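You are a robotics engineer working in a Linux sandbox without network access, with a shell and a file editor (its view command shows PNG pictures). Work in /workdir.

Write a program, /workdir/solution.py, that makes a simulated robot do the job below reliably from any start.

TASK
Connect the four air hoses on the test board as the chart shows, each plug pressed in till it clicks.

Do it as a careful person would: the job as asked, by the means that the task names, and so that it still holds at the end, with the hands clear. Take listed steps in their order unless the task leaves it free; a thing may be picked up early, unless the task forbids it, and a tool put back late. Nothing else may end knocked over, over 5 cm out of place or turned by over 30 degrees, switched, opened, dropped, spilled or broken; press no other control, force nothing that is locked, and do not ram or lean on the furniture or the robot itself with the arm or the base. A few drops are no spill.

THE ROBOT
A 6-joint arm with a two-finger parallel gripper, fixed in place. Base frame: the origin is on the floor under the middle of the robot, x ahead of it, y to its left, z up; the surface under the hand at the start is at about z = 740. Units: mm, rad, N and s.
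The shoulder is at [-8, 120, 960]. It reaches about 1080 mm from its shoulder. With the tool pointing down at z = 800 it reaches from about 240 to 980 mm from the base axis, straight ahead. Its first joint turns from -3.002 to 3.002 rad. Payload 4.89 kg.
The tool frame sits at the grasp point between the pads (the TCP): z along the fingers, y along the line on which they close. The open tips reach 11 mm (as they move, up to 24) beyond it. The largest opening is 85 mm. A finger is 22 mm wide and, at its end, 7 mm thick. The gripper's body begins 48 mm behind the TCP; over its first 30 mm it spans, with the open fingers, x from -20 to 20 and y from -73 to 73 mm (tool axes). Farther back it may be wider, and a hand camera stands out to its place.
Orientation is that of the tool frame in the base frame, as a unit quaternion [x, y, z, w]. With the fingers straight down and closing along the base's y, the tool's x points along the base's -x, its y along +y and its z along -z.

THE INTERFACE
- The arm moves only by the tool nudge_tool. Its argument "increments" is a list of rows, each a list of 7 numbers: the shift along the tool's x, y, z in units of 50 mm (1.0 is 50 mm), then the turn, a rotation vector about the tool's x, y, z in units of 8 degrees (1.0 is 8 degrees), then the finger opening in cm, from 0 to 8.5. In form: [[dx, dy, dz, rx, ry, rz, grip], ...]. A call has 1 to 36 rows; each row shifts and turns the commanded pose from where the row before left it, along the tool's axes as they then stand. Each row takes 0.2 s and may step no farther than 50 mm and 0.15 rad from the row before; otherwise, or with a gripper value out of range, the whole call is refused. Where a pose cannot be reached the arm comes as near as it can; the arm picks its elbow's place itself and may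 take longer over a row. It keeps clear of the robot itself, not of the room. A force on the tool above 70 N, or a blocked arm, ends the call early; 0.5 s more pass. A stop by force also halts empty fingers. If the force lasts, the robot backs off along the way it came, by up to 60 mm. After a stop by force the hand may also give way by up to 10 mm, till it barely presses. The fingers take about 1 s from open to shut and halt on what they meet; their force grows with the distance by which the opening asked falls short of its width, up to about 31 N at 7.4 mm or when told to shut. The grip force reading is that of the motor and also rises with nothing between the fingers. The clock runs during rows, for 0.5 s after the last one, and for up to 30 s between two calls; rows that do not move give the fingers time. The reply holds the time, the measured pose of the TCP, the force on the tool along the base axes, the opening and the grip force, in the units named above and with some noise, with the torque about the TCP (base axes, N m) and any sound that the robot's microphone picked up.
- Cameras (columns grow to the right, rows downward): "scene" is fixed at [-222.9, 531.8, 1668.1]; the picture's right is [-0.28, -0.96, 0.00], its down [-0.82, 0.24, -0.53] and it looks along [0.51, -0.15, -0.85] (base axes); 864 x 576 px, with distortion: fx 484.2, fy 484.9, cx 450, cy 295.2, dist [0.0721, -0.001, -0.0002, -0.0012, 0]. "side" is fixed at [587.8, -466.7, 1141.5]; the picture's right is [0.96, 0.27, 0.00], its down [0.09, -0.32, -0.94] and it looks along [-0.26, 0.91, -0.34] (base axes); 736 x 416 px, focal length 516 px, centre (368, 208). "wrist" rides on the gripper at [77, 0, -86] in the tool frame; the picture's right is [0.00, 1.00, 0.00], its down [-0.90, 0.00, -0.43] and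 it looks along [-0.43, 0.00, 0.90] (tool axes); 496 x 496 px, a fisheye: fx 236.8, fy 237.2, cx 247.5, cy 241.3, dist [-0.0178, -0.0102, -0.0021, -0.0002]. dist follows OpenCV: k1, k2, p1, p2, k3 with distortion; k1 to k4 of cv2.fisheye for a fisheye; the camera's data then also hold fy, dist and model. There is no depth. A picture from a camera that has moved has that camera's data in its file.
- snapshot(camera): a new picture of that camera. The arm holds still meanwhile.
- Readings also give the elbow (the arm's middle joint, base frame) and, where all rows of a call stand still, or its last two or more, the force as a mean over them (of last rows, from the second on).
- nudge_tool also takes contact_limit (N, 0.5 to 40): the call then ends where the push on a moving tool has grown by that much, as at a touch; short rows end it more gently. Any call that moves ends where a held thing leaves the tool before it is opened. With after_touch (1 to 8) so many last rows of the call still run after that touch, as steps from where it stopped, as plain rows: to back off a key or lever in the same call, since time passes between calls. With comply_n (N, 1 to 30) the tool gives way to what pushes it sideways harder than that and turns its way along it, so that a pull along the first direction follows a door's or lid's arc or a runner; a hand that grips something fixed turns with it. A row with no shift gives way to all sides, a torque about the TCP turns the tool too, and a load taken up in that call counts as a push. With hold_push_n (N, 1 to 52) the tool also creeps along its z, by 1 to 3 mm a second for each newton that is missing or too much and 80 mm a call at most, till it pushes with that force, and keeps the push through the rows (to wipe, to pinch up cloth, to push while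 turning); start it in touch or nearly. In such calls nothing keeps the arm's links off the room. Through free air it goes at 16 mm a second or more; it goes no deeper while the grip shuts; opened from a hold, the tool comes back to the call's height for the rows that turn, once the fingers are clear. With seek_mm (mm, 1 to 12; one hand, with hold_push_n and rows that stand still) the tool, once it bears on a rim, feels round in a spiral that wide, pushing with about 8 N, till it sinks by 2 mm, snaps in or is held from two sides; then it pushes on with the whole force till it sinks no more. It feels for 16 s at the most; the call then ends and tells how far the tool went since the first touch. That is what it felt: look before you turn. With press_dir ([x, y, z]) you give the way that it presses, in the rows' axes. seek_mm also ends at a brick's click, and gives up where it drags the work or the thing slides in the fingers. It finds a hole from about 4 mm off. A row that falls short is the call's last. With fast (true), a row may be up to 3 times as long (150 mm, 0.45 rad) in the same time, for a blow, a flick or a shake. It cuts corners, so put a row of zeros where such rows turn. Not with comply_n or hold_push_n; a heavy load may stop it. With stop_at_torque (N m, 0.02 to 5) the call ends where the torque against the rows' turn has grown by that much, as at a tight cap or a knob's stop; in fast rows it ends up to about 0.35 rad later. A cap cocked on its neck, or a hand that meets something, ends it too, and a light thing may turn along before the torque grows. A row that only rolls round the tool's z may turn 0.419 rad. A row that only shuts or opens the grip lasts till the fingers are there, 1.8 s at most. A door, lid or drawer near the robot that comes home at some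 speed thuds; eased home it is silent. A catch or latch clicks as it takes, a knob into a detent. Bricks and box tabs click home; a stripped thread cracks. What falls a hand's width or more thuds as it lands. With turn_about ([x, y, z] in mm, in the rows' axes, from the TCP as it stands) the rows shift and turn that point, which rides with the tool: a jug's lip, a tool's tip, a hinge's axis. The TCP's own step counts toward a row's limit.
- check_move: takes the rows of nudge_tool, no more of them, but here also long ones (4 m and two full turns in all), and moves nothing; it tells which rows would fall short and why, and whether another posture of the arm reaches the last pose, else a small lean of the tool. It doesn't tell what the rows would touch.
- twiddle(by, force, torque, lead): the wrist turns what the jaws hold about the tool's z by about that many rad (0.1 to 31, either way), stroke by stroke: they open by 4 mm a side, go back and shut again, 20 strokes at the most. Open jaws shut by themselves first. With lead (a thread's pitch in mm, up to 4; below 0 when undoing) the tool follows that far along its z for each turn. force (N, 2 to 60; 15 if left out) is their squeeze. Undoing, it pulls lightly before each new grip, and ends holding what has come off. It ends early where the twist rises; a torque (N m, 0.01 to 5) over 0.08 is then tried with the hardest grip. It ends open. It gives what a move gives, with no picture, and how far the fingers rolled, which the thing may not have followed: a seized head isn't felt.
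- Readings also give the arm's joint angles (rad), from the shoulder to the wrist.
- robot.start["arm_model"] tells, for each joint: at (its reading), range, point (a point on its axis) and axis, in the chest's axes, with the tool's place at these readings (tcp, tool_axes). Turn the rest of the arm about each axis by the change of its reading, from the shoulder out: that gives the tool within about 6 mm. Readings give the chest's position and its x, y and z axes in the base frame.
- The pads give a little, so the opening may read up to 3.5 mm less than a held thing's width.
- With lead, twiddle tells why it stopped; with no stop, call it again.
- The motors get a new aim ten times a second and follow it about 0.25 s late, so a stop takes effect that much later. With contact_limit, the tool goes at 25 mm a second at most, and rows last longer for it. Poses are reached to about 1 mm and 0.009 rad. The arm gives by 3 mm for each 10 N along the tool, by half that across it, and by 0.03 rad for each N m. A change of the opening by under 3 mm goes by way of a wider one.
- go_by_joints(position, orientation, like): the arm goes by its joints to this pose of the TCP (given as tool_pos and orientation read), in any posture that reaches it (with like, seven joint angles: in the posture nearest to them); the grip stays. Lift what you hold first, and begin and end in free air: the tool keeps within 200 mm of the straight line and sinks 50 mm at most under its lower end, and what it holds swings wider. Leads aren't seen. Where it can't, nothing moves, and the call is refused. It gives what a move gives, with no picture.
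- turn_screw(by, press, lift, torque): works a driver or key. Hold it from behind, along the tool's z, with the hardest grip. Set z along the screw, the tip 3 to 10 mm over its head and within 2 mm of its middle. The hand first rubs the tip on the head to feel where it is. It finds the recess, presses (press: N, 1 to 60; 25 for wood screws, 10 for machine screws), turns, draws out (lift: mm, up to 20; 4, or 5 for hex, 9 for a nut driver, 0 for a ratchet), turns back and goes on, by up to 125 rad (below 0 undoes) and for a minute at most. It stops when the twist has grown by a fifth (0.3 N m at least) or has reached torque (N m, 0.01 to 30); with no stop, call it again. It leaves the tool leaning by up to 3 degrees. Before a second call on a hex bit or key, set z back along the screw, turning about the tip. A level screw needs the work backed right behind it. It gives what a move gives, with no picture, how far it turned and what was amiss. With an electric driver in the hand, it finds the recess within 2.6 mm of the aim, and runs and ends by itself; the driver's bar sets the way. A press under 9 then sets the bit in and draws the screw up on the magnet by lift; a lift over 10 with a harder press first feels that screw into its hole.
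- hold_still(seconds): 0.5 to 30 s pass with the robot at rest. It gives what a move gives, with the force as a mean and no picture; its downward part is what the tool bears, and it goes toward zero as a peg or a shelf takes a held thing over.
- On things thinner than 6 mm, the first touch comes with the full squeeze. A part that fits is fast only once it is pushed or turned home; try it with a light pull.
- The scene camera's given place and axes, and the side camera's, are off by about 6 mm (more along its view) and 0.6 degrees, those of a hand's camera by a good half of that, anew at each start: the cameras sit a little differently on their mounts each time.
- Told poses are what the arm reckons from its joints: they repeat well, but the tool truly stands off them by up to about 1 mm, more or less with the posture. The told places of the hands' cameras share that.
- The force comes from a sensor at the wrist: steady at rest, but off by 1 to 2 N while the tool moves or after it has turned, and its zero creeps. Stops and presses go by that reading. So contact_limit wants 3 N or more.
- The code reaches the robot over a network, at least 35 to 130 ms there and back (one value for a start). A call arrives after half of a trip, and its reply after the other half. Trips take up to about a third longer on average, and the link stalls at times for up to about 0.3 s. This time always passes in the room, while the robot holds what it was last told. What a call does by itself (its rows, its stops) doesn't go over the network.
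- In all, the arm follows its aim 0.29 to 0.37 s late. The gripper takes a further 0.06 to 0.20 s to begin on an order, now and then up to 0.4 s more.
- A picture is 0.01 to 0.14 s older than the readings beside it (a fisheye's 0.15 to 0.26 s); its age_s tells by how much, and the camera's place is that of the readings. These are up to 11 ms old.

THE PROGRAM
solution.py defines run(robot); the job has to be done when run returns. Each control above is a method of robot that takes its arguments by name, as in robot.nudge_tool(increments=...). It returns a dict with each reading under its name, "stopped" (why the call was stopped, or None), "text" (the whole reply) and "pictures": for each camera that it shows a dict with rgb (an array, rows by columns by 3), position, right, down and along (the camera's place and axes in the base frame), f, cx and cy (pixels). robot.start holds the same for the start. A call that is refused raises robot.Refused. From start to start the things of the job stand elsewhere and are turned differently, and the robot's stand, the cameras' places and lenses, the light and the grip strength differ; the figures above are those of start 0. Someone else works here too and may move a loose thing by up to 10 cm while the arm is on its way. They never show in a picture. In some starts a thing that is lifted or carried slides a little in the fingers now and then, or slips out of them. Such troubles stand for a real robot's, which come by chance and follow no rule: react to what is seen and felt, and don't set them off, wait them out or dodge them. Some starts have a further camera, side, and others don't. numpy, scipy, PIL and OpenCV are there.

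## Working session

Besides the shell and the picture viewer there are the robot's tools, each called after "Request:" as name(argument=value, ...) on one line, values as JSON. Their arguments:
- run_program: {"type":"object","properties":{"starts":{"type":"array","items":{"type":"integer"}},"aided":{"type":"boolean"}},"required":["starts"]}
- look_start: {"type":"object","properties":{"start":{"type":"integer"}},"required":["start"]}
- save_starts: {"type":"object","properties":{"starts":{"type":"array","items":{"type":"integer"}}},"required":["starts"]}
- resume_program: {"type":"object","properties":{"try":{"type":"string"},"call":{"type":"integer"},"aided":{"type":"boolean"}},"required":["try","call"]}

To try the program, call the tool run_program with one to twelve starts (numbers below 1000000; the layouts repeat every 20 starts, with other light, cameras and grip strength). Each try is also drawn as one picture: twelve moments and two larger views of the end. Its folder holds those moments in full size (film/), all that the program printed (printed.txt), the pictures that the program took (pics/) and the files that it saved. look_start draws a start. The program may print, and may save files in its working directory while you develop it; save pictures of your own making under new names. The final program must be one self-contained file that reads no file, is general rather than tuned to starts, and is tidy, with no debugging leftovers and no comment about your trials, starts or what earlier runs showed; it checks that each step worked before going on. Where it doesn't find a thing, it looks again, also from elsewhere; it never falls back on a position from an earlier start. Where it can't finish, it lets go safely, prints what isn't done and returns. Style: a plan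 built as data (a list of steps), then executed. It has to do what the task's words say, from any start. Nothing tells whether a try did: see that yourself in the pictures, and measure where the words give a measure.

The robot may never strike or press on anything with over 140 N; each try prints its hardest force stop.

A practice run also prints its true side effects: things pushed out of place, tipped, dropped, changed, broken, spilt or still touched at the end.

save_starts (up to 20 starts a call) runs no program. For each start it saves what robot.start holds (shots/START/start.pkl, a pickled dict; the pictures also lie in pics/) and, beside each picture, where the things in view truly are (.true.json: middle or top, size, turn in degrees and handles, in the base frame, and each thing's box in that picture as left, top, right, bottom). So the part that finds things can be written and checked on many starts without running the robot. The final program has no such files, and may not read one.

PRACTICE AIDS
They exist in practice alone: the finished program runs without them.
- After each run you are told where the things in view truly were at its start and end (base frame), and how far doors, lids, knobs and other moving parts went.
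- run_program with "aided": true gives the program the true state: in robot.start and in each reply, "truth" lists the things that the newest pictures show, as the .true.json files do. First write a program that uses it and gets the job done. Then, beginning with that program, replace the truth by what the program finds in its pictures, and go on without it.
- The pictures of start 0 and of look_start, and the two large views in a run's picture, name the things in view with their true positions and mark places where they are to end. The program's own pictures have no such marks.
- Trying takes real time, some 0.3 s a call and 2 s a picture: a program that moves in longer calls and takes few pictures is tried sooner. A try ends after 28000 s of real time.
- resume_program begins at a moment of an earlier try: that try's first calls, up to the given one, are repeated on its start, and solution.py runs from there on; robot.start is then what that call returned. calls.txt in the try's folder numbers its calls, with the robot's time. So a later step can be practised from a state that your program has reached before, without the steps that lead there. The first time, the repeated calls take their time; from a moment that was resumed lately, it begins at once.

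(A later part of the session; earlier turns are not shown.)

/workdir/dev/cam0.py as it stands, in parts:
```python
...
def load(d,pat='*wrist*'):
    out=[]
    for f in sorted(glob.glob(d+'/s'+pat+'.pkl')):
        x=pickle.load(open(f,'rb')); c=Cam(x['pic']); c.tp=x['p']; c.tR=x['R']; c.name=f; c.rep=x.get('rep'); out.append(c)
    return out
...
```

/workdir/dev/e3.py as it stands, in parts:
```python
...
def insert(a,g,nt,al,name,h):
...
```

Request:
run_program(starts=[0], aided=true)

```text
start 0: the program ran to its end; ended at 49 s after 40 calls; force stops 0; side effects: none; picture: runs/006_start0/film.png
truly, at the start (base frame, mm): blue air hose middle [681.0, 184.0, 743.0]; blue plug middle [571.0, 129.0, 747.0], turned -49.0 degrees; blue plug middle [610.0, 83.0, 747.0], turned -49.0 degrees; yellow air hose middle [109.0, 581.0, 743.0]; yellow plug middle [22.0, 494.0, 747.0], turned -31.0 degrees; yellow plug middle [73.0, 463.0, 747.0], turned -31.0 degrees; red air hose middle [3.0, 692.0, 743.0]; red plug middle [-59.0, 585.0, 747.0], turned -16.0 degrees; red plug middle [-1.0, 569.0, 747.0], turned -16.0 degrees; green air hose middle [527.0, 168.0, 743.0]; green plug middle [422.0, 104.0, 747.0], turned -45.0 degrees; green plug middle [464.0, 62.0, 747.0], turned -45.0 degrees; hose chart middle [541.0, 622.0, 873.0], turned -53.0 degrees
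truly, at the end (base frame, mm): blue air hose middle [681.0, 184.0, 743.0]; blue plug middle [571.0, 129.0, 747.0], turned -49.0 degrees; blue plug middle [610.0, 83.0, 747.0], turned -49.0 degrees; yellow air hose middle [109.0, 581.0, 743.0]; yellow plug middle [22.0, 494.0, 747.0], turned -31.0 degrees; yellow plug middle [73.0, 463.0, 747.0], turned -31.0 degrees; red air hose middle [3.0, 692.0, 743.0]; red plug middle [-59.0, 585.0, 747.0], turned -16.0 degrees; red plug middle [-1.0, 569.0, 747.0], turned -16.0 degrees; green air hose middle [527.0, 168.0, 743.0]; green plug middle [422.0, 104.0, 747.0], turned -45.0 degrees; green plug middle [464.0, 62.0, 747.0], turned -45.0 degrees; seal plate middle [738.0, -136.0, 756.0], turned -45.0 degrees; valve body middle [831.0, -31.0, 752.0], turned -48.0 degrees; seal plate middle [781.0, -180.0, 756.0], turned -45.0 degrees; seal rest middle [781.0, -180.0, 747.0], turned -45.0 degrees
 [0. 0. 0.] [-0.1, 0.2, -0.5] 36.1
clock: 37.0
tool_pos: [519.8, -39.6, 764.4]
orientation: [0.0, 1.0, 0.0, 0.0]
contact_force: [-0.3, 0.2, -0.4]
mean force: [-0.21, 0.19, -0.37]
wrist_torque: [-0.04, -0.06, -0.01]
opening: 15.0
gripper_force: 0.0
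joint angles: [-0.38, 0.386, 0.0, 2.274, 2.662, 1.571, -0.38]
elbow: [211.0, -52.9, 1354.0]
joints allow a turn about the tool's z of: [3.316, -2.618]
chest position: [-0.0, -0.1, 959.9]
chest axes: [[1.0, 0.0, 0.0], [0.0, 1.0, 0.0], [0.0, 0.0, 1.0]]
clock: 37.9
tool_pos: [519.8, -39.6, 774.0]
orientation: [0.0, 1.0, 0.0, 0.001]
contact_force: [-0.1, 0.2, -1.3]
wrist_torque: [-0.05, 0.0, -0.02]
opening: 15.0
gripper_force: 0.0
joint angles: [-0.38, 0.36, 0.0, 2.271, 2.632, 1.571, -0.38]
elbow: [201.0, -49.0, 1358.0]
joints allow a turn about the tool's z of: [3.316, -2.618]
chest position: [-0.0, -0.1, 959.9]
chest axes: [[1.0, 0.0, 0.0], [0.0, 1.0, 0.0], [0.0, 0.0, 1.0]]
clock: 39.4
tool_pos: [520.0, -39.8, 764.1]
orientation: [0.0, 1.0, 0.0, 0.0]
contact_force: [-0.1, 0.0, 1.2]
wrist_torque: [0.01, -0.05, 0.01]
opening: 15.0
gripper_force: 0.0
joint angles: [-0.38, 0.386, 0.0, 2.274, 2.66, 1.571, -0.38]
elbow: [211.0, -53.0, 1354.2]
joints allow a turn about the tool's z of: [3.316, -2.618]
chest position: [-0.0, -0.1, 959.9]
chest axes: [[1.0, 0.0, 0.0], [0.0, 1.0, 0.0], [0.0, 0.0, 1.0]]
stopped in row 3: the force on the tool changed by as much as was asked; the commanded pose now lies on the row's line, as far along as the tool got
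clock: 40.3
tool_pos: [520.0, -39.8, 764.2]
orientation: [0.0, 1.0, 0.0, 0.0]
contact_force: [-0.5, -0.1, 1.0]
mean force: [-0.33, -0.24, 1.02]
wrist_torque: [0.02, -0.09, 0.01]
opening: 15.0
gripper_force: 0.0
joint angles: [-0.38, 0.386, 0.0, 2.274, 2.662, 1.571, -0.38]
elbow: [211.0, -53.0, 1354.2]
joints allow a turn about the tool's z of: [3.316, -2.618]
chest position: [-0.0, -0.1, 959.9]
chest axes: [[1.0, 0.0, 0.0], [0.0, 1.0, 0.0], [0.0, 0.0, 1.0]]
clock: 41.3
tool_pos: [519.6, -39.4, 774.0]
orientation: [0.0, 1.0, 0.0, 0.001]
contact_force: [-0.3, -0.1, -0.1]
wrist_torque: [0.03, -0.05, 0.02]
opening: 15.0
gripper_force: 0.0
joint angles: [-0.38, 0.36, 0.0, 2.271, 2.632, 1.571, -0.38]
elbow: [201.1, -48.8, 1358.0]
joints allow a turn about the tool's z of: [3.316, -2.618]
chest position: [-0.0, -0.1, 959.9]
chest axes: [[1.0, 0.0, 0.0], [0.0, 1.0, 0.0], [0.0, 0.0, 1.0]]
[520.2, -39.8, 908.5]
[519.8, 50.0, 909.5] 46.9
[519.8, 50.2, 909.4] 48.5
every row is in reach
taken
```

```bash
cd /workdir; grep -v "^chest\|^elbow\|^joint\|^gripper\|^opening\|^wrist_t" runs/006*/printed.txt | cut -c1-200
```

```text
6 err [-0.3  0.3 -0.3] [ 0.004 -0.002  0.   ] [0.0, 0.3, 0.1] None 1.9
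   hold [ 0.1  0.6 -0.2] [0. 0. 0.] [-0.1, 0.6, -0.3] 3.0
   hold [ 0.1  0.6 -0.2] [0. 0. 0.] [-0.2, 0.6, -0.4] 4.2
3 err [-0.4 -0.2  0.1] [0.004 0.    0.   ] [0.2, 0.3, 0.1] None 5.5
3 err [-0.1  0.2  0.5] [-0.004  0.     0.   ] [-0.4, -0.2, 0.2] None 6.9
3 err [ 0.1 -0.5  0.2] [0.006 0.    0.   ] [0.1, 0.5, -0.2] None 8.2
3 err [-0.5  0.2  0. ] [-0.004  0.     0.   ] [0.0, -0.2, 0.0] None 9.6
3 err [-0.2  0.2 -0.1] [0.004 0.    0.   ] [-0.4, 0.4, 0.1] None 10.9
3 err [ 0.3  0.4 -0.2] [-0.004  0.002  0.   ] [0.2, -0.4, -0.2] None 12.2
1 err [ 0.4 -0.1 -0.2] [0. 0. 0.] [0.2, -0.2, -0.3] None 13.1
1 err [ 0.4 -0.1 -0.2] [0. 0. 0.] [0.0, -0.3, -0.1] None 14.1
1 err [ 0.4 -0.1 -0.2] [0. 0. 0.] [0.3, -0.3, -0.4] None 15.0
1 err [ 0.4 -0.1 -0.2] [0. 0. 0.] [0.0, -0.3, 0.0] None 16.1
1 err [ 0.1 -0.1 -0.2] [0. 0. 0.] [-0.1, 0.2, 0.0] None 17.0
1 err [-0.2 -0.1 -0.2] [0. 0. 0.] [-0.1, 0.2, 0.1] None 17.9
1 err [-0.5 -0.1 -0.2] [0. 0. 0.] [-0.2, 0.2, 0.1] None 18.9
1 err [ 0.1 -0.4 -0.4] [0. 0. 0.] [0.2, 0.0, -0.7] None 19.9
1 err [-0.3 -0.3 -0.3] [0. 0. 0.] [0.1, -0.4, -0.2] None 20.9
1 err [-0.8 -0.3 -0.4] [0. 0. 0.] [0.1, -0.4, -0.1] None 21.8
1 err [ 0.2 -0.6 -0.4] [0.    0.002 0.   ] [0.1, 0.3, -0.2] None 22.7
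1 err [ 0.2 -0.5  0.5] [0.    0.002 0.   ] [0.1, -0.3, 0.0] None 23.7
1 err [ 0.3 -0.5  0. ] [0. 0. 0.] [-0.1, 0.1, 0.4] None 24.6
7 err [-0.3 -0.5 -0.2] [ 0.001 -0.002  0.   ] [-0.6, 2.0, 0.9] None 26.9
   hold [-0.3 -0.2 -0.1] [-0.001 -0.002  0.001] [-0.4, 1.7, 0.5] 28.1
1 err [-0.3 -0.2 -0.1] [-0.002  0.    -0.001] [-0.1, 1.7, 0.8] None 29.0
3 err [-0.3 -0.2 -0.1] [-0.002  0.    -0.001] [-0.1, 1.8, 0.7] None 30.3
6 err [ 0.2  0.6 -0.2] [ 0.     0.002 -0.002] [0.3, 0.3, 0.6] None 32.4
1 err [-0.1  0.3  0.3] [0. 0. 0.] [0.5, -0.4, 0.2] None 33.3
1 err [-0.2  0.3 14.3] [0. 0. 0.] [-0.2, -0.1, 0.4] stopped in row 1: the force on the tool changed by as much as was asked; the commanded pose now lies on the row's line, as far along as the tool got
clock: 34.8
tool_pos: [519.8, -39.7, 764.3]
orientation: [0.0, 1.0, 0.0, 0.0]
contact_force: [-0.2, -0.1, 0.4]
stopped in row 1: the force on the tool changed by as much as was asked; the commanded pose now lies on the row's line, as far along as the tool got
   hold [-0.2  0.4 14.4] [0. 0. 0.] [-0.1, 0.2, -0.5] 36.1
clock: 37.0
tool_pos: [519.8, -39.6, 764.4]
orientation: [0.0, 1.0, 0.0, 0.0]
contact_force: [-0.3, 0.2, -0.4]
mean force: [-0.21, 0.19, -0.37]
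clock: 37.9
tool_pos: [519.8, -39.6, 774.0]
orientation: [0.0, 1.0, 0.0, 0.001]
contact_force: [-0.1, 0.2, -1.3]
clock: 39.4
tool_pos: [520.0, -39.8, 764.1]
orientation: [0.0, 1.0, 0.0, 0.0]
contact_force: [-0.1, 0.0, 1.2]
stopped in row 3: the force on the tool changed by as much as was asked; the commanded pose now lies on the row's line, as far along as the tool got
clock: 40.3
tool_pos: [520.0, -39.8, 764.2]
orientation: [0.0, 1.0, 0.0, 0.0]
contact_force: [-0.5, -0.1, 1.0]
mean force: [-0.33, -0.24, 1.02]
clock: 41.3
tool_pos: [519.6, -39.4, 774.0]
orientation: [0.0, 1.0, 0.0, 0.001]
contact_force: [-0.3, -0.1, -0.1]
[520.2, -39.8, 908.5]
[519.8, 50.0, 909.5] 46.9
[519.8, 50.2, 909.4] 48.5
every row is in reach
taken
```

```bash
cd /workdir; cat > dev/m7.py <<'EOF'
import sys; sys.path.insert(0,'dev')
from cam0 import *
C=load('runs/004_start0')+load('runs/005_start0')
M=Rot.from_matrix([c.tR.T@c.R for c in C]).mean().as_matrix()
A=np.vstack([np.hstack([c.R@M.T,np.eye(3)]) for c in C]); b=np.concatenate([c.p-c.tp for c in C])
x=np.linalg.lstsq(A,b,rcond=None)[0]; print(x, np.round((A@x-b).reshape(-1,3),2)[::2], M)
s=pickle.load(open('shots/0/start.pkl','rb')); m=s['arm_model']
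def fk(q):
    R=np.eye(3);t=np.zeros(3)
    for a,p,d in zip(m['axis'],m['point'],np.array(q)-m['at']):
        Q=Rot.from_rotvec(np.array(a)*d).as_matrix(); t=t+R@(np.array(p)-Q@p); R=R@Q
    return R@m['tcp']+t+s['chest position'], R@np.array(m['tool_axes']).T
for c in C[::3]:
    pass
import re
for run in ('005','006'):
    t=open(glob.glob(f'runs/{run}*/printed.txt')[0]).read()
    for p,q in list(zip(re.findall(r'tool_pos: (.*)',t),re.findall(r'joint angles: (.*)',t)))[:3]:
        print(np.round(fk(eval(q))[0]-eval(p),1))
EOF
python3 dev/m7.py
```

```text
[ 7.67890007e+01 -6.26251992e-02 -8.62401292e+01 -2.19921197e-01
  8.92637442e-01  6.52543521e-01] [[-0.23 -0.09 -0.02]
 [-0.03 -0.13  0.03]
 [ 0.07 -0.09  0.11]
 [-0.04  0.02  0.17]
 [-0.04  0.1   0.13]
 [ 0.11  0.19  0.08]
 [ 0.2  -0.33  0.09]
 [-0.   -0.14 -0.01]
 [-0.05  0.18 -0.27]
 [-0.05  0.18 -0.27]
 [ 0.14 -0.02  0.05]
 [-0.07  0.17  0.25]
 [-0.13  0.06  0.  ]
 [-0.05 -0.03  0.1 ]
 [ 0.01  0.15  0.24]] [[ 8.57507529e-04 -9.02555041e-01 -4.30573643e-01]
 [ 9.99999382e-01  4.69195228e-04  1.00803309e-03]
 [-7.07782250e-04 -4.30574242e-01  9.02554886e-01]]
[-0.1 -0.4 -0.1]
[ 0.   0.2 -0.1]
[ 0.5 -0.1 -0. ]
[ 0.   0.1 -0.3]
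```

```bash
mkdir -p /workdir/src && cd /workdir && cat > src/01_base.py <<'EOF'
"""Connects the four air hoses of the test board as its chart shows.

Units are mm, rad and N; positions are in the robot's base frame unless a name says otherwise.
The board frame has u along the valve row (A to D), v toward the cylinders and z up from the bench.
"""
import itertools
from collections import namedtuple

import cv2
import numpy as np
from scipy import ndimage
from scipy.optimize import least_squares
from scipy.spatial.transform import Rotation

UP = np.array([0.0, 0.0, 1.0])
BENCH_Z = 740.0

Pose = namedtuple("Pose", "p R")


class Trouble(Exception):
    """A step did not work out."""


# ---------------------------------------------------------------- geometry

def unit(v):
    v = np.asarray(v, float)
    return v / (np.linalg.norm(v, axis=-1, keepdims=True) + 1e-12)


def length(v):
    return np.linalg.norm(v, axis=-1)


def turn(rotvec):
    return Rotation.from_rotvec(rotvec).as_matrix()


def heading(angle):
    return np.array([np.cos(angle), np.sin(angle), 0.0])


def bearing(v):
    return float(np.arctan2(v[1], v[0]))


def angle_between(a, b):
    return float(np.arccos(np.clip(unit(a) @ unit(b), -1, 1)))


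def across(v, axis):
    """The part of v that is square to the unit vector axis."""
    return v - axis * (v @ axis)


def frame(z, x):
    """Axes with the given z and with x as near to the given one as can be."""
    z = unit(z)
    x = unit(across(np.asarray(x, float), z))
    return np.column_stack([x, np.cross(z, x), z])


def shifted(pose, by):
    return Pose(pose.p + by, pose.R)


def peak_offset(a, b, c):
    """Where the parabola through three evenly spaced values peaks, from the middle one."""
    bend = a - 2 * b + c
    return 0.5 * (a - c) / bend if bend < 0 else 0.0


# ---------------------------------------------------------------- cameras

CAMERA_PLACE = np.array([76.8, 0.0, -86.2])
CAMERA_AXES = np.array([[0.0, -0.9026, -0.4305], [1.0, 0.0, 0.0], [0.0, -0.4305, 0.9026]])


class View:
    """A picture with its camera. mount corrects the told place and axes of the camera."""

    def __init__(self, picture, mount=None, opening=85.0):
        self.rgb = np.ascontiguousarray(picture["rgb"])
        axes = np.column_stack([picture["right"], picture["down"], picture["along"]])
        self.told = Pose(np.array(picture["position"], float), Rotation.from_matrix(axes).as_matrix())
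        self.focal = np.array([picture["f"], picture.get("fy", picture["f"])], float)
        self.centre = np.array([picture["cx"], picture["cy"]], float)
        self.dist = np.array(picture.get("dist", np.zeros(5)), float)
        self.fisheye = picture.get("model") == "fisheye"
        self.opening = opening
        self.remount(np.zeros(6) if mount is None else mount)

    def remount(self, mount):
        self.p = self.told.p + self.told.R @ mount[:3]
        self.R = self.told.R @ turn(mount[3:])

    @property
    def tool(self):
        """Where the tool stood when a wrist picture was taken."""
        R = Rotation.from_matrix(self.told.R @ CAMERA_AXES.T).as_matrix()
        return Pose(self.told.p - R @ CAMERA_PLACE, R)

    def project(self, points):
        """Pixel of each point; points outside the lens's field land far off the picture."""
        q = (np.asarray(points, float) - self.p) @ self.R
        x, y, z = q[..., 0], q[..., 1], q[..., 2]
        r, k = np.hypot(x, y) + 1e-9, self.dist
        t = np.arctan2(r, z)
        if self.fisheye:
            s = t * t
            gain = t * (1 + s * (k[0] + s * (k[1] + s * (k[2] + s * k[3])))) / r
            xy = np.stack([x * gain, y * gain], -1)
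        else:
            x, y = x / np.maximum(z, 1e-6), y / np.maximum(z, 1e-6)
            s = np.minimum(x * x + y * y, 9.0)
            gain = 1 + s * (k[0] + s * (k[1] + s * k[4]))
            xy = np.stack([x * gain + 2 * k[2] * x * y + k[3] * (s + 2 * x * x),
                           y * gain + k[2] * (s + 2 * y * y) + 2 * k[3] * x * y], -1)
        return np.where((t < 1.2)[..., None], xy * self.focal + self.centre, -1000.0)

    def sample(self, points, image=None, smooth=cv2.INTER_LINEAR):
        """The picture, or a map of the same size, at a grid of points."""
        pixel = self.project(points).astype(np.float32)
        return cv2.remap(self.rgb if image is None else image, pixel[..., 0], pixel[..., 1], smooth)


EOF
cat > src/02_arm.py <<'EOF'
# ---------------------------------------------------------------- the arm

class Kinematics:
    """Joint angles and link places for tool poses, in the elbow-up posture of the start."""

    def __init__(self, start):
        model = start["arm_model"]
        point = np.array(model["point"]) + np.array(start["chest position"])
        tcp = np.array(model["tcp"]) + np.array(start["chest position"])
        side, tool_z = unit(model["axis"][1]), np.array(model["tool_axes"][2])
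        self.base = point[0]
        self.tool_length = (tcp - point[5]) @ tool_z
        wrist = tcp - self.tool_length * tool_z
        self.upper_arm = length(across(point[3] - point[1], side))
        self.forearm = length(across(point[4] - point[3], side))
        self.wrist_link = length(across(wrist - point[4], side))
        self.shoulder_side, self.elbow_side, self.wrist_side = (
            (p - self.base) @ side for p in (point[1], point[3], wrist))
        self.limits = np.array(model["range"])[[0, 1, 3, 4, 5, 6]]

    def solve(self, p, R):
        """For N poses: joint angles (N, 6; NaN out of reach) and the places of the joints."""
        x, z = R[:, :, 0], R[:, :, 2]
        wrist = p - self.tool_length * z
        d = wrist - self.base
        with np.errstate(invalid="ignore"):
            swing = np.arctan2(d[:, 1], d[:, 0]) - np.arcsin(self.wrist_side / length(d[:, :2]))
            ahead = np.stack([np.cos(swing), np.sin(swing), 0 * swing], -1)
            side = np.cross(UP, ahead)
            pitch = np.arctan2(-np.sum(z * ahead, -1), -z[:, 2])
            link = np.cos(pitch)[:, None] * ahead - np.sin(pitch)[:, None] * UP
            knuckle = wrist - self.wrist_link * link
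            out, up = np.sum((knuckle - self.base) * ahead, -1), knuckle[:, 2] - self.base[2]
            a, b = self.upper_arm, self.forearm
            bend = np.arccos((out ** 2 + up ** 2 - a * a - b * b) / (2 * a * b))
            lean = np.arctan2(out, up) - np.arctan2(b * np.sin(bend), a + b * np.cos(bend))
            tip = np.arccos(np.sum(z * side, -1))
            roll = np.arctan2(-np.sum(x * np.cross(z, link), -1), -np.sum(x * link, -1))
        elbow = self.base + a * (np.sin(lean)[:, None] * ahead + np.cos(lean)[:, None] * UP)
        joints = np.stack([swing, lean, bend, lean + bend - pitch, tip, roll], -1)
        return joints, dict(wrist=wrist, knuckle=knuckle, elbow=elbow, side=side)

    @staticmethod
    def axes(joints):
        """The tool's axes at these joint angles."""
        swing, lean, bend, nod, tip, roll = joints
        ahead = heading(swing)
        side, pitch = np.cross(UP, ahead), lean + bend - nod
        link = np.cos(pitch) * ahead - np.sin(pitch) * UP
        z = np.cos(tip) * side - np.sin(tip) * (np.sin(pitch) * ahead + np.cos(pitch) * UP)
        return frame(z, -link * np.cos(roll) - np.cross(z, link) * np.sin(roll))

    def between(self, a, b, step=45.0, swivel=0.14):
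        """Poses from a to b: the TCP goes straight and the wrist turns the way its joints allow."""
        ends, _ = self.solve(np.array([a.p, b.p]), np.array([a.R, b.R]))
        if np.isnan(ends).any():
            raise Trouble("a pose is out of reach")
        blend = [self.axes(q) for q in np.linspace(ends[0], ends[1], 9)]
        angle = max(Rotation.from_matrix(r.T @ s).magnitude() for r, s in zip(blend, blend[1:])) * 8
        count = max(1, int(np.ceil(max(length(b.p - a.p) / step, angle / swivel))))
        return [Pose(a.p + t * (b.p - a.p), self.axes(ends[0] + t * (ends[1] - ends[0])))
                for t in np.arange(1, count + 1) / count]


class Arm:
    """Moves the tool through poses, and keeps track of the pose that it was last told."""

    MAX_ROWS = 36

    def __init__(self, robot):
        self.robot = robot
        self.kin = Kinematics(robot.start)
        self.mount = np.zeros(6)
        self.grip = 85.0
        self.reply = robot.start
        self.offset = View(robot.start["pictures"]["wrist"]).tool.p - robot.start["tool_pos"]
        self.aim = self.pose

    @property
    def pose(self):
        """The measured pose, in the coordinates in which the wrist camera's places are told."""
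        return Pose(np.array(self.reply["tool_pos"]) + self.offset,
                    Rotation.from_quat(self.reply["orientation"]).as_matrix())

    @property
    def force(self):
        return np.array(self.reply.get("mean force", self.reply["contact_force"]), float)

    @property
    def opening(self):
        return float(self.reply["opening"])

    def rows(self, start, poses):
        rows = []
        for a, b in zip([start] + poses, poses):
            spin = Rotation.from_matrix(a.R.T @ b.R).as_rotvec()
            rows.append([float(v) for v in (*(a.R.T @ (b.p - a.p) / 50), *(spin / np.radians(8)), self.grip / 10)])
        return rows

    def route(self, start, waypoints, step=45.0, swivel=0.14):
        return [pose for a, b in zip([start] + waypoints, waypoints)
                for pose in self.kin.between(a, b, step, swivel)]

    def follow(self, poses, **options):
        """Goes through the poses, one row each. Tells whether the last one was reached."""
        for i in range(0, len(poses), self.MAX_ROWS):
            part = poses[i:i + self.MAX_ROWS]
            self.reply = self.robot.nudge_tool(increments=self.rows(self.aim, part), **options)
            self.aim = part[-1]
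            if self.reply["stopped"]:
                self.aim = self.pose
                return False
        return True

    def move(self, *waypoints, step=45.0, swivel=0.14, rest=0, **options):
        poses = self.route(self.aim, list(waypoints), step, swivel)
        return self.follow(poses + poses[-1:] * rest, **options)

    def set_grip(self, opening):
        self.grip = opening
        self.follow([self.aim])

    def wait(self, seconds=0.5):
        self.reply = self.robot.hold_still(seconds=seconds)

    def picture(self):
        """A wrist picture; the arm has to be at rest."""
        view = View(self.robot.snapshot(camera="wrist")["pictures"]["wrist"], self.mount, self.opening)
        offset = view.tool.p - self.reply["tool_pos"]
        self.aim = shifted(self.aim, offset - self.offset)
        self.offset = offset
        return view


def gaze(target, distance, facing, lean=0.0):
    """A tool pose that shows the target clear of the fingers; the tool leans toward facing."""
    R = frame(np.sin(lean) * facing - np.cos(lean) * UP, -facing)
    return Pose(target - distance * unit(R[:, 2] - 0.1 * R[:, 0]) - R @ CAMERA_PLACE, R)


EOF
cat > src/03_board.py <<'EOF'
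# ---------------------------------------------------------------- the board

PORT_HEIGHT = 53.0
VALVE_PORTS = {"A": (-90, 0), "B": (-30, 0), "C": (30, 0), "D": (90, 0)}
CYLINDER_PORTS = {"PUSH OUT": (-170, 142), "PUSH IN": (-75, 142), "CLAMP OPEN": (75, 142), "CLAMP SHUT": (170, 142)}
PORTS = {**VALVE_PORTS, **CYLINDER_PORTS}
LABEL_V = -23.5


class Placement:
    """A frame that stands on the bench."""

    def __init__(self, x, y, z, yaw):
        self.values = np.array([x, y, z, yaw], float)
        self.origin, self.R = self.values[:3], turn(yaw * UP)
        self.u, self.v = self.R[:, 0], self.R[:, 1]

    def world(self, local):
        return np.asarray(local, float) @ self.R.T + self.origin

    def local(self, world):
        return (np.asarray(world, float) - self.origin) @ self.R

    def port(self, name):
        return self.world([*PORTS[name], PORT_HEIGHT])


def best_placement(maps, xs, ys, yaws, score):
    """The best (score, x, y, yaw) of a pattern on maps seen from above.

    score gets a function that gives a map as it is found at (u, v) from every possible origin.
    """
    step, best = xs[1] - xs[0], (-np.inf, 0.0, 0.0, 0.0)
    for yaw in yaws:
        def at(name, u, v):
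            dx, dy = turn(yaw * UP)[:2, :2] @ (u, v) / step
            return cv2.warpAffine(maps[name], np.array([[1, 0, dx], [0, 1, dy]]), (len(xs), len(ys)),
                                  flags=cv2.INTER_NEAREST | cv2.WARP_INVERSE_MAP)
        total = score(at)
        if total is not None and total.max() > best[0]:
            row, column = np.unravel_index(total.argmax(), total.shape)
            best = (float(total.max()), xs[column], ys[row], yaw)
    return best


def spot_board(view, step=3.0):
    """A rough placement of the board in one view, with a score of up to 8.8."""
    xs = ys = np.arange(-1000, 1000, step)
    x, y = np.meshgrid(xs, ys)
    top = view.sample(np.stack([x, y, np.full_like(x, BENCH_Z + PORT_HEIGHT)], -1)).astype(np.float32) + 4
    r, g, b = cv2.split(top)
    red = np.clip((r / np.maximum(g, b) - 1.7) / 0.6, 0, 1)
    blue = np.clip((b / r - 1.4) / 0.5, 0, 1) * np.clip((b / g - 1.05) / 0.15, 0, 1)
    maps = dict(red=cv2.GaussianBlur(red, (0, 0), 6 / step), blue=cv2.GaussianBlur(blue, (0, 0), 6 / step),
                light=np.log(cv2.GaussianBlur(top.mean(2), (0, 0), 2.5 / step)))

    def score(at):
        blocks = sum(at("blue" if u < 0 else "red", u, v) for u, v in CYLINDER_PORTS.values())
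        if blocks.max() < 2:
            return None
        for u, _ in VALVE_PORTS.values():
            around = np.maximum.reduce([at("light", u - 17, -20), at("light", u + 17, -20), at("light", u, 0)])
            blocks += np.clip(at("light", u, LABEL_V) - around, -0.5, 1.2)
        return blocks

    total, x, y, yaw = best_placement(maps, xs, ys, np.radians(np.arange(-180, 180, 2.0)), score)
    return total, Placement(x, y, BENCH_Z, yaw)


class BoardMarks:
    """Measures the port rings and valve labels; fits the board and the camera's mount to them."""

    SCALE = 4
    MARKS = ([("valve", u, v) for u, v in VALVE_PORTS.values()]
             + [("cylinder", u, v) for u, v in CYLINDER_PORTS.values()]
             + [("label", u, LABEL_V) for u, _ in VALVE_PORTS.values()])

    def __init__(self):
        a, b = self.grid(14)
        label = (abs(a) < 10.5) & (abs(b) < 10)
        r = np.hypot(*self.grid(7.5))
        shapes = dict(label=label, valve=np.select([r < 3.9, r < 5.2], [-0.3, 1.0]),
                      cylinder=np.select([r < 3.9, r < 5.2], [-1.0, 0.2]))
        self.templates = {kind: cv2.GaussianBlur(shape.astype(np.float32), (0, 0), 0.6 * self.SCALE)
                          for kind, shape in shapes.items()}

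    def grid(self, half):
        ticks = np.arange(-round(half * self.SCALE), round(half * self.SCALE) + 1) / self.SCALE
        return np.meshgrid(ticks, ticks)

    def measure(self, view, board, reach):
        """(place on the board, pixel) of each mark that is found within reach of where it is expected."""
        found = []
        for kind, u, v in self.MARKS:
            template = self.templates[kind]
            a, b = self.grid(len(template) // 2 / self.SCALE + reach)
            patch = view.sample(board.world(np.stack([u + a, v + b, a * 0 + PORT_HEIGHT], -1)),
                                smooth=cv2.INTER_CUBIC).astype(np.float32)
            patch = patch.max(2) if kind == "cylinder" else patch.mean(2)
            if kind == "label":
                patch = cv2.morphologyEx(patch, cv2.MORPH_CLOSE, np.ones((21, 21)))
            match = cv2.matchTemplate(patch, template, cv2.TM_CCOEFF_NORMED)
            y, x = np.unravel_index(match.argmax(), match.shape)
            if match[y, x] > (0.8 if kind == "label" else 0.6) and 0 < min(x, y) and max(x, y) < len(match) - 1:
                du = (x + peak_offset(*match[y, x - 1:x + 2]) - len(match) // 2) / self.SCALE
                dv = (y + peak_offset(*match[y - 1:y + 2, x]) - len(match) // 2) / self.SCALE
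                found.append(((u, v, PORT_HEIGHT), view.project(board.world([u + du, v + dv, PORT_HEIGHT]))))
        return found

    def fit(self, views, board, mount, reach, mount_play=1.0):
        """The refined board and mount, and for each view the number of marks that agree with them."""
        seen = [self.measure(view, board, reach) for view in views]
        seen = [(view, *map(np.array, zip(*found))) if found else (view, np.zeros((0, 3)), np.zeros((0, 2)))
                for view, found in zip(views, seen)]
        play = mount_play * np.array([4, 4, 4, 0.007, 0.007, 0.007])
        start = mount if mount_play < 1 else np.zeros(6)

        def misses(x):
            for view in views:
                view.remount(x[4:])
            return [view.project(Placement(*x[:4]).world(places)) - pixels for view, places, pixels in seen]

        def residuals(x):
            return np.concatenate([miss.ravel() for miss in misses(x)]
                                  + [0.15 * (x[4:] - start) / play, [0.15 * (x[2] - BENCH_Z)]])

        x = least_squares(residuals, np.r_[board.values, mount], loss="soft_l1", f_scale=0.3,
                          x_scale=[1, 1, 1, 0.01, 1, 1, 1, 0.01, 0.01, 0.01]).x
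        return Placement(*x[:4]), x[4:], [int(np.sum(length(miss) < 0.8)) for miss in misses(x)]


EOF
cat > dev/log.py <<'EOF'
# ---- development logging
import pickle, time
class Logged:
    def __init__(s, robot):
        s._r=robot; s.start=robot.start; s.Refused=robot.Refused; s.n=0; s.tag=''; s.last=robot.start; s.calls=0; s.t0=time.time()
    def __getattr__(s, name):
        f=getattr(s._r,name)
        def call(**kw):
            rep=f(**kw)
            if name!='check_move': s.calls+=1
            if name=='snapshot':
                s.n+=1; cam=kw['camera']
                pickle.dump(dict(pic=dict(rep['pictures'][cam]),p=np.array(s.last['tool_pos']),R=Rotation.from_quat(s.last['orientation']).as_matrix(),opening=s.last['opening'],truth=rep.get('truth'),call=s.calls,tag=s.tag),open(f's{s.n:03d}_{cam}_{s.tag}.pkl','wb'))
                s.truth=rep.get('truth')
            elif name!='check_move':
                s.last=rep
                if rep['stopped'] or rep.get('heard'): print(f'   [{s.calls}] t={rep["clock"]}',name,(rep['stopped'] or '')[:70],rep.get('heard'),rep['tool_pos'],rep['contact_force'])
            return rep
        return call
EOF
cat > dev/e5.py <<'EOF'
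def run(robot):
    robot=Logged(robot)
    arm=Arm(robot)
    print('t0',time.time()%100000)
    score,board=max((spot_board(View(p)) for p in robot.start['pictures'].values()),key=lambda x:x[0])
    print('coarse',score,board.values)
    u,v=board.u,board.v
    arm.move(Pose(np.r_[arm.aim.p[:2],max(arm.aim.p[2],1060)],arm.aim.R))
    marks=BoardMarks()
    def look(local,dist,yaw,lean,tag):
        robot.tag=tag
        arm.move(gaze(board.world(local),dist,turn(UP*yaw)@board.v,lean),rest=2)
        return arm.picture()
    arm.move(shifted(gaze(board.world([0,40,53]),300,v),UP*80))
    views=[look([0,40,53],300,0,0,'top')]
    score,board=spot_board(views[0]); print('wrist',score,board.values)
    board,arm.mount,n=marks.fit(views,board,arm.mount,12); print(n,board.values,arm.mount)
    for args in [([-150,40,0],330,1.3,0,'left'),([-330,20,0],330,0,0,'farleft'),([-40,70,53],230,-0.6,0.5,'tilt'),([0,280,130],330,0,0.8,'chart'),([40,70,53],230,0.6,0.5,'tilt'),([330,20,0],330,0,0,'farright'),([150,40,0],330,-1.3,0,'right')]:
        views.append(look(*args))
        board,arm.mount,n=marks.fit(views,board,arm.mount,7)
    board,arm.mount,n=marks.fit(views,board,arm.mount,2.5); print(n,np.round(board.values,4),np.round(arm.mount,4))
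    pickle.dump((board.values,arm.mount),open('cal.pkl','wb'))
    arm.grip=36
    for uu in (330,-330):
        truth={(t['name'],tuple(t['centre'])):t for t in robot.start['truth'] if 'plug' in t['name']}
        P=np.array([t['centre'] for t in truth.values() if board.local(t['centre'])[0]*uu>0])
        c=board.local(P.mean(0))
        arm.move(shifted(gaze(P.mean(0),200,board.v),UP*100))
        look(c,190,0,0,'near'); look(c,190,0.9*np.sign(uu),0.5,'near')
        arm.move(shifted(arm.aim,UP*120))
    print('t1',time.time()%100000)
EOF
cat src/01_base.py src/02_arm.py src/03_board.py dev/log.py dev/e5.py > solution.py; python3 - <<'EOF'
import pickle,numpy as np
exec(open('solution.py').read())
s=pickle.load(open('shots/0/start.pkl','rb')); k=Kinematics(s); print(vars(k))
for p,q,j in [([434.1,116.4,765.4],[-0.349,0.836,-0.162,-0.392],[0.216,0.614,1.895,1.717,2.0,-0.393]),([301.3,305.5,951.1],[-0.36,0.933,0.001,0.003],[0.55,-0.194,2.253,2.065,1.569,-0.187])]:
    R=Rotation.from_quat(q).as_matrix(); J,_=k.solve(np.array([p]),R[None]); print(J,j,abs(k.axes(J[0])-R).max())
EOF
```

```text
{'base': array([ 6.000e+01, -1.000e-01,  9.599e+02]), 'tool_length': np.float64(242.05782000000013), 'upper_arm': np.float64(424.96194281176065), 'forearm': np.float64(391.9176153474799), 'wrist_link': np.float64(100.03171227126947), 'shoulder_side': np.float64(137.93929779629389), 'elbow_side': np.float64(7.026933362602183), 'wrist_side': np.float64(133.97491699631027), 'limits': array([[-2.96706,  2.96706],
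       [-1.65806,  1.95477],
       [ 0.03491,  2.86234],
       [-1.15192,  4.76475],
       [-2.96706,  2.96706],
       [-3.05433,  3.05433]])}
[[ 0.2163201   0.61314626  1.89545083  1.71870565  1.99888336 -0.39389094]] [0.216, 0.614, 1.895, 1.717, 2.0, -0.393] 1.4205303600078878e-12
[[ 0.55060041 -0.19383208  2.25442813  2.06685895  1.56991758 -0.18589829]] [0.55, -0.194, 2.253, 2.065, 1.569, -0.187] 1.481925693269659e-12
```

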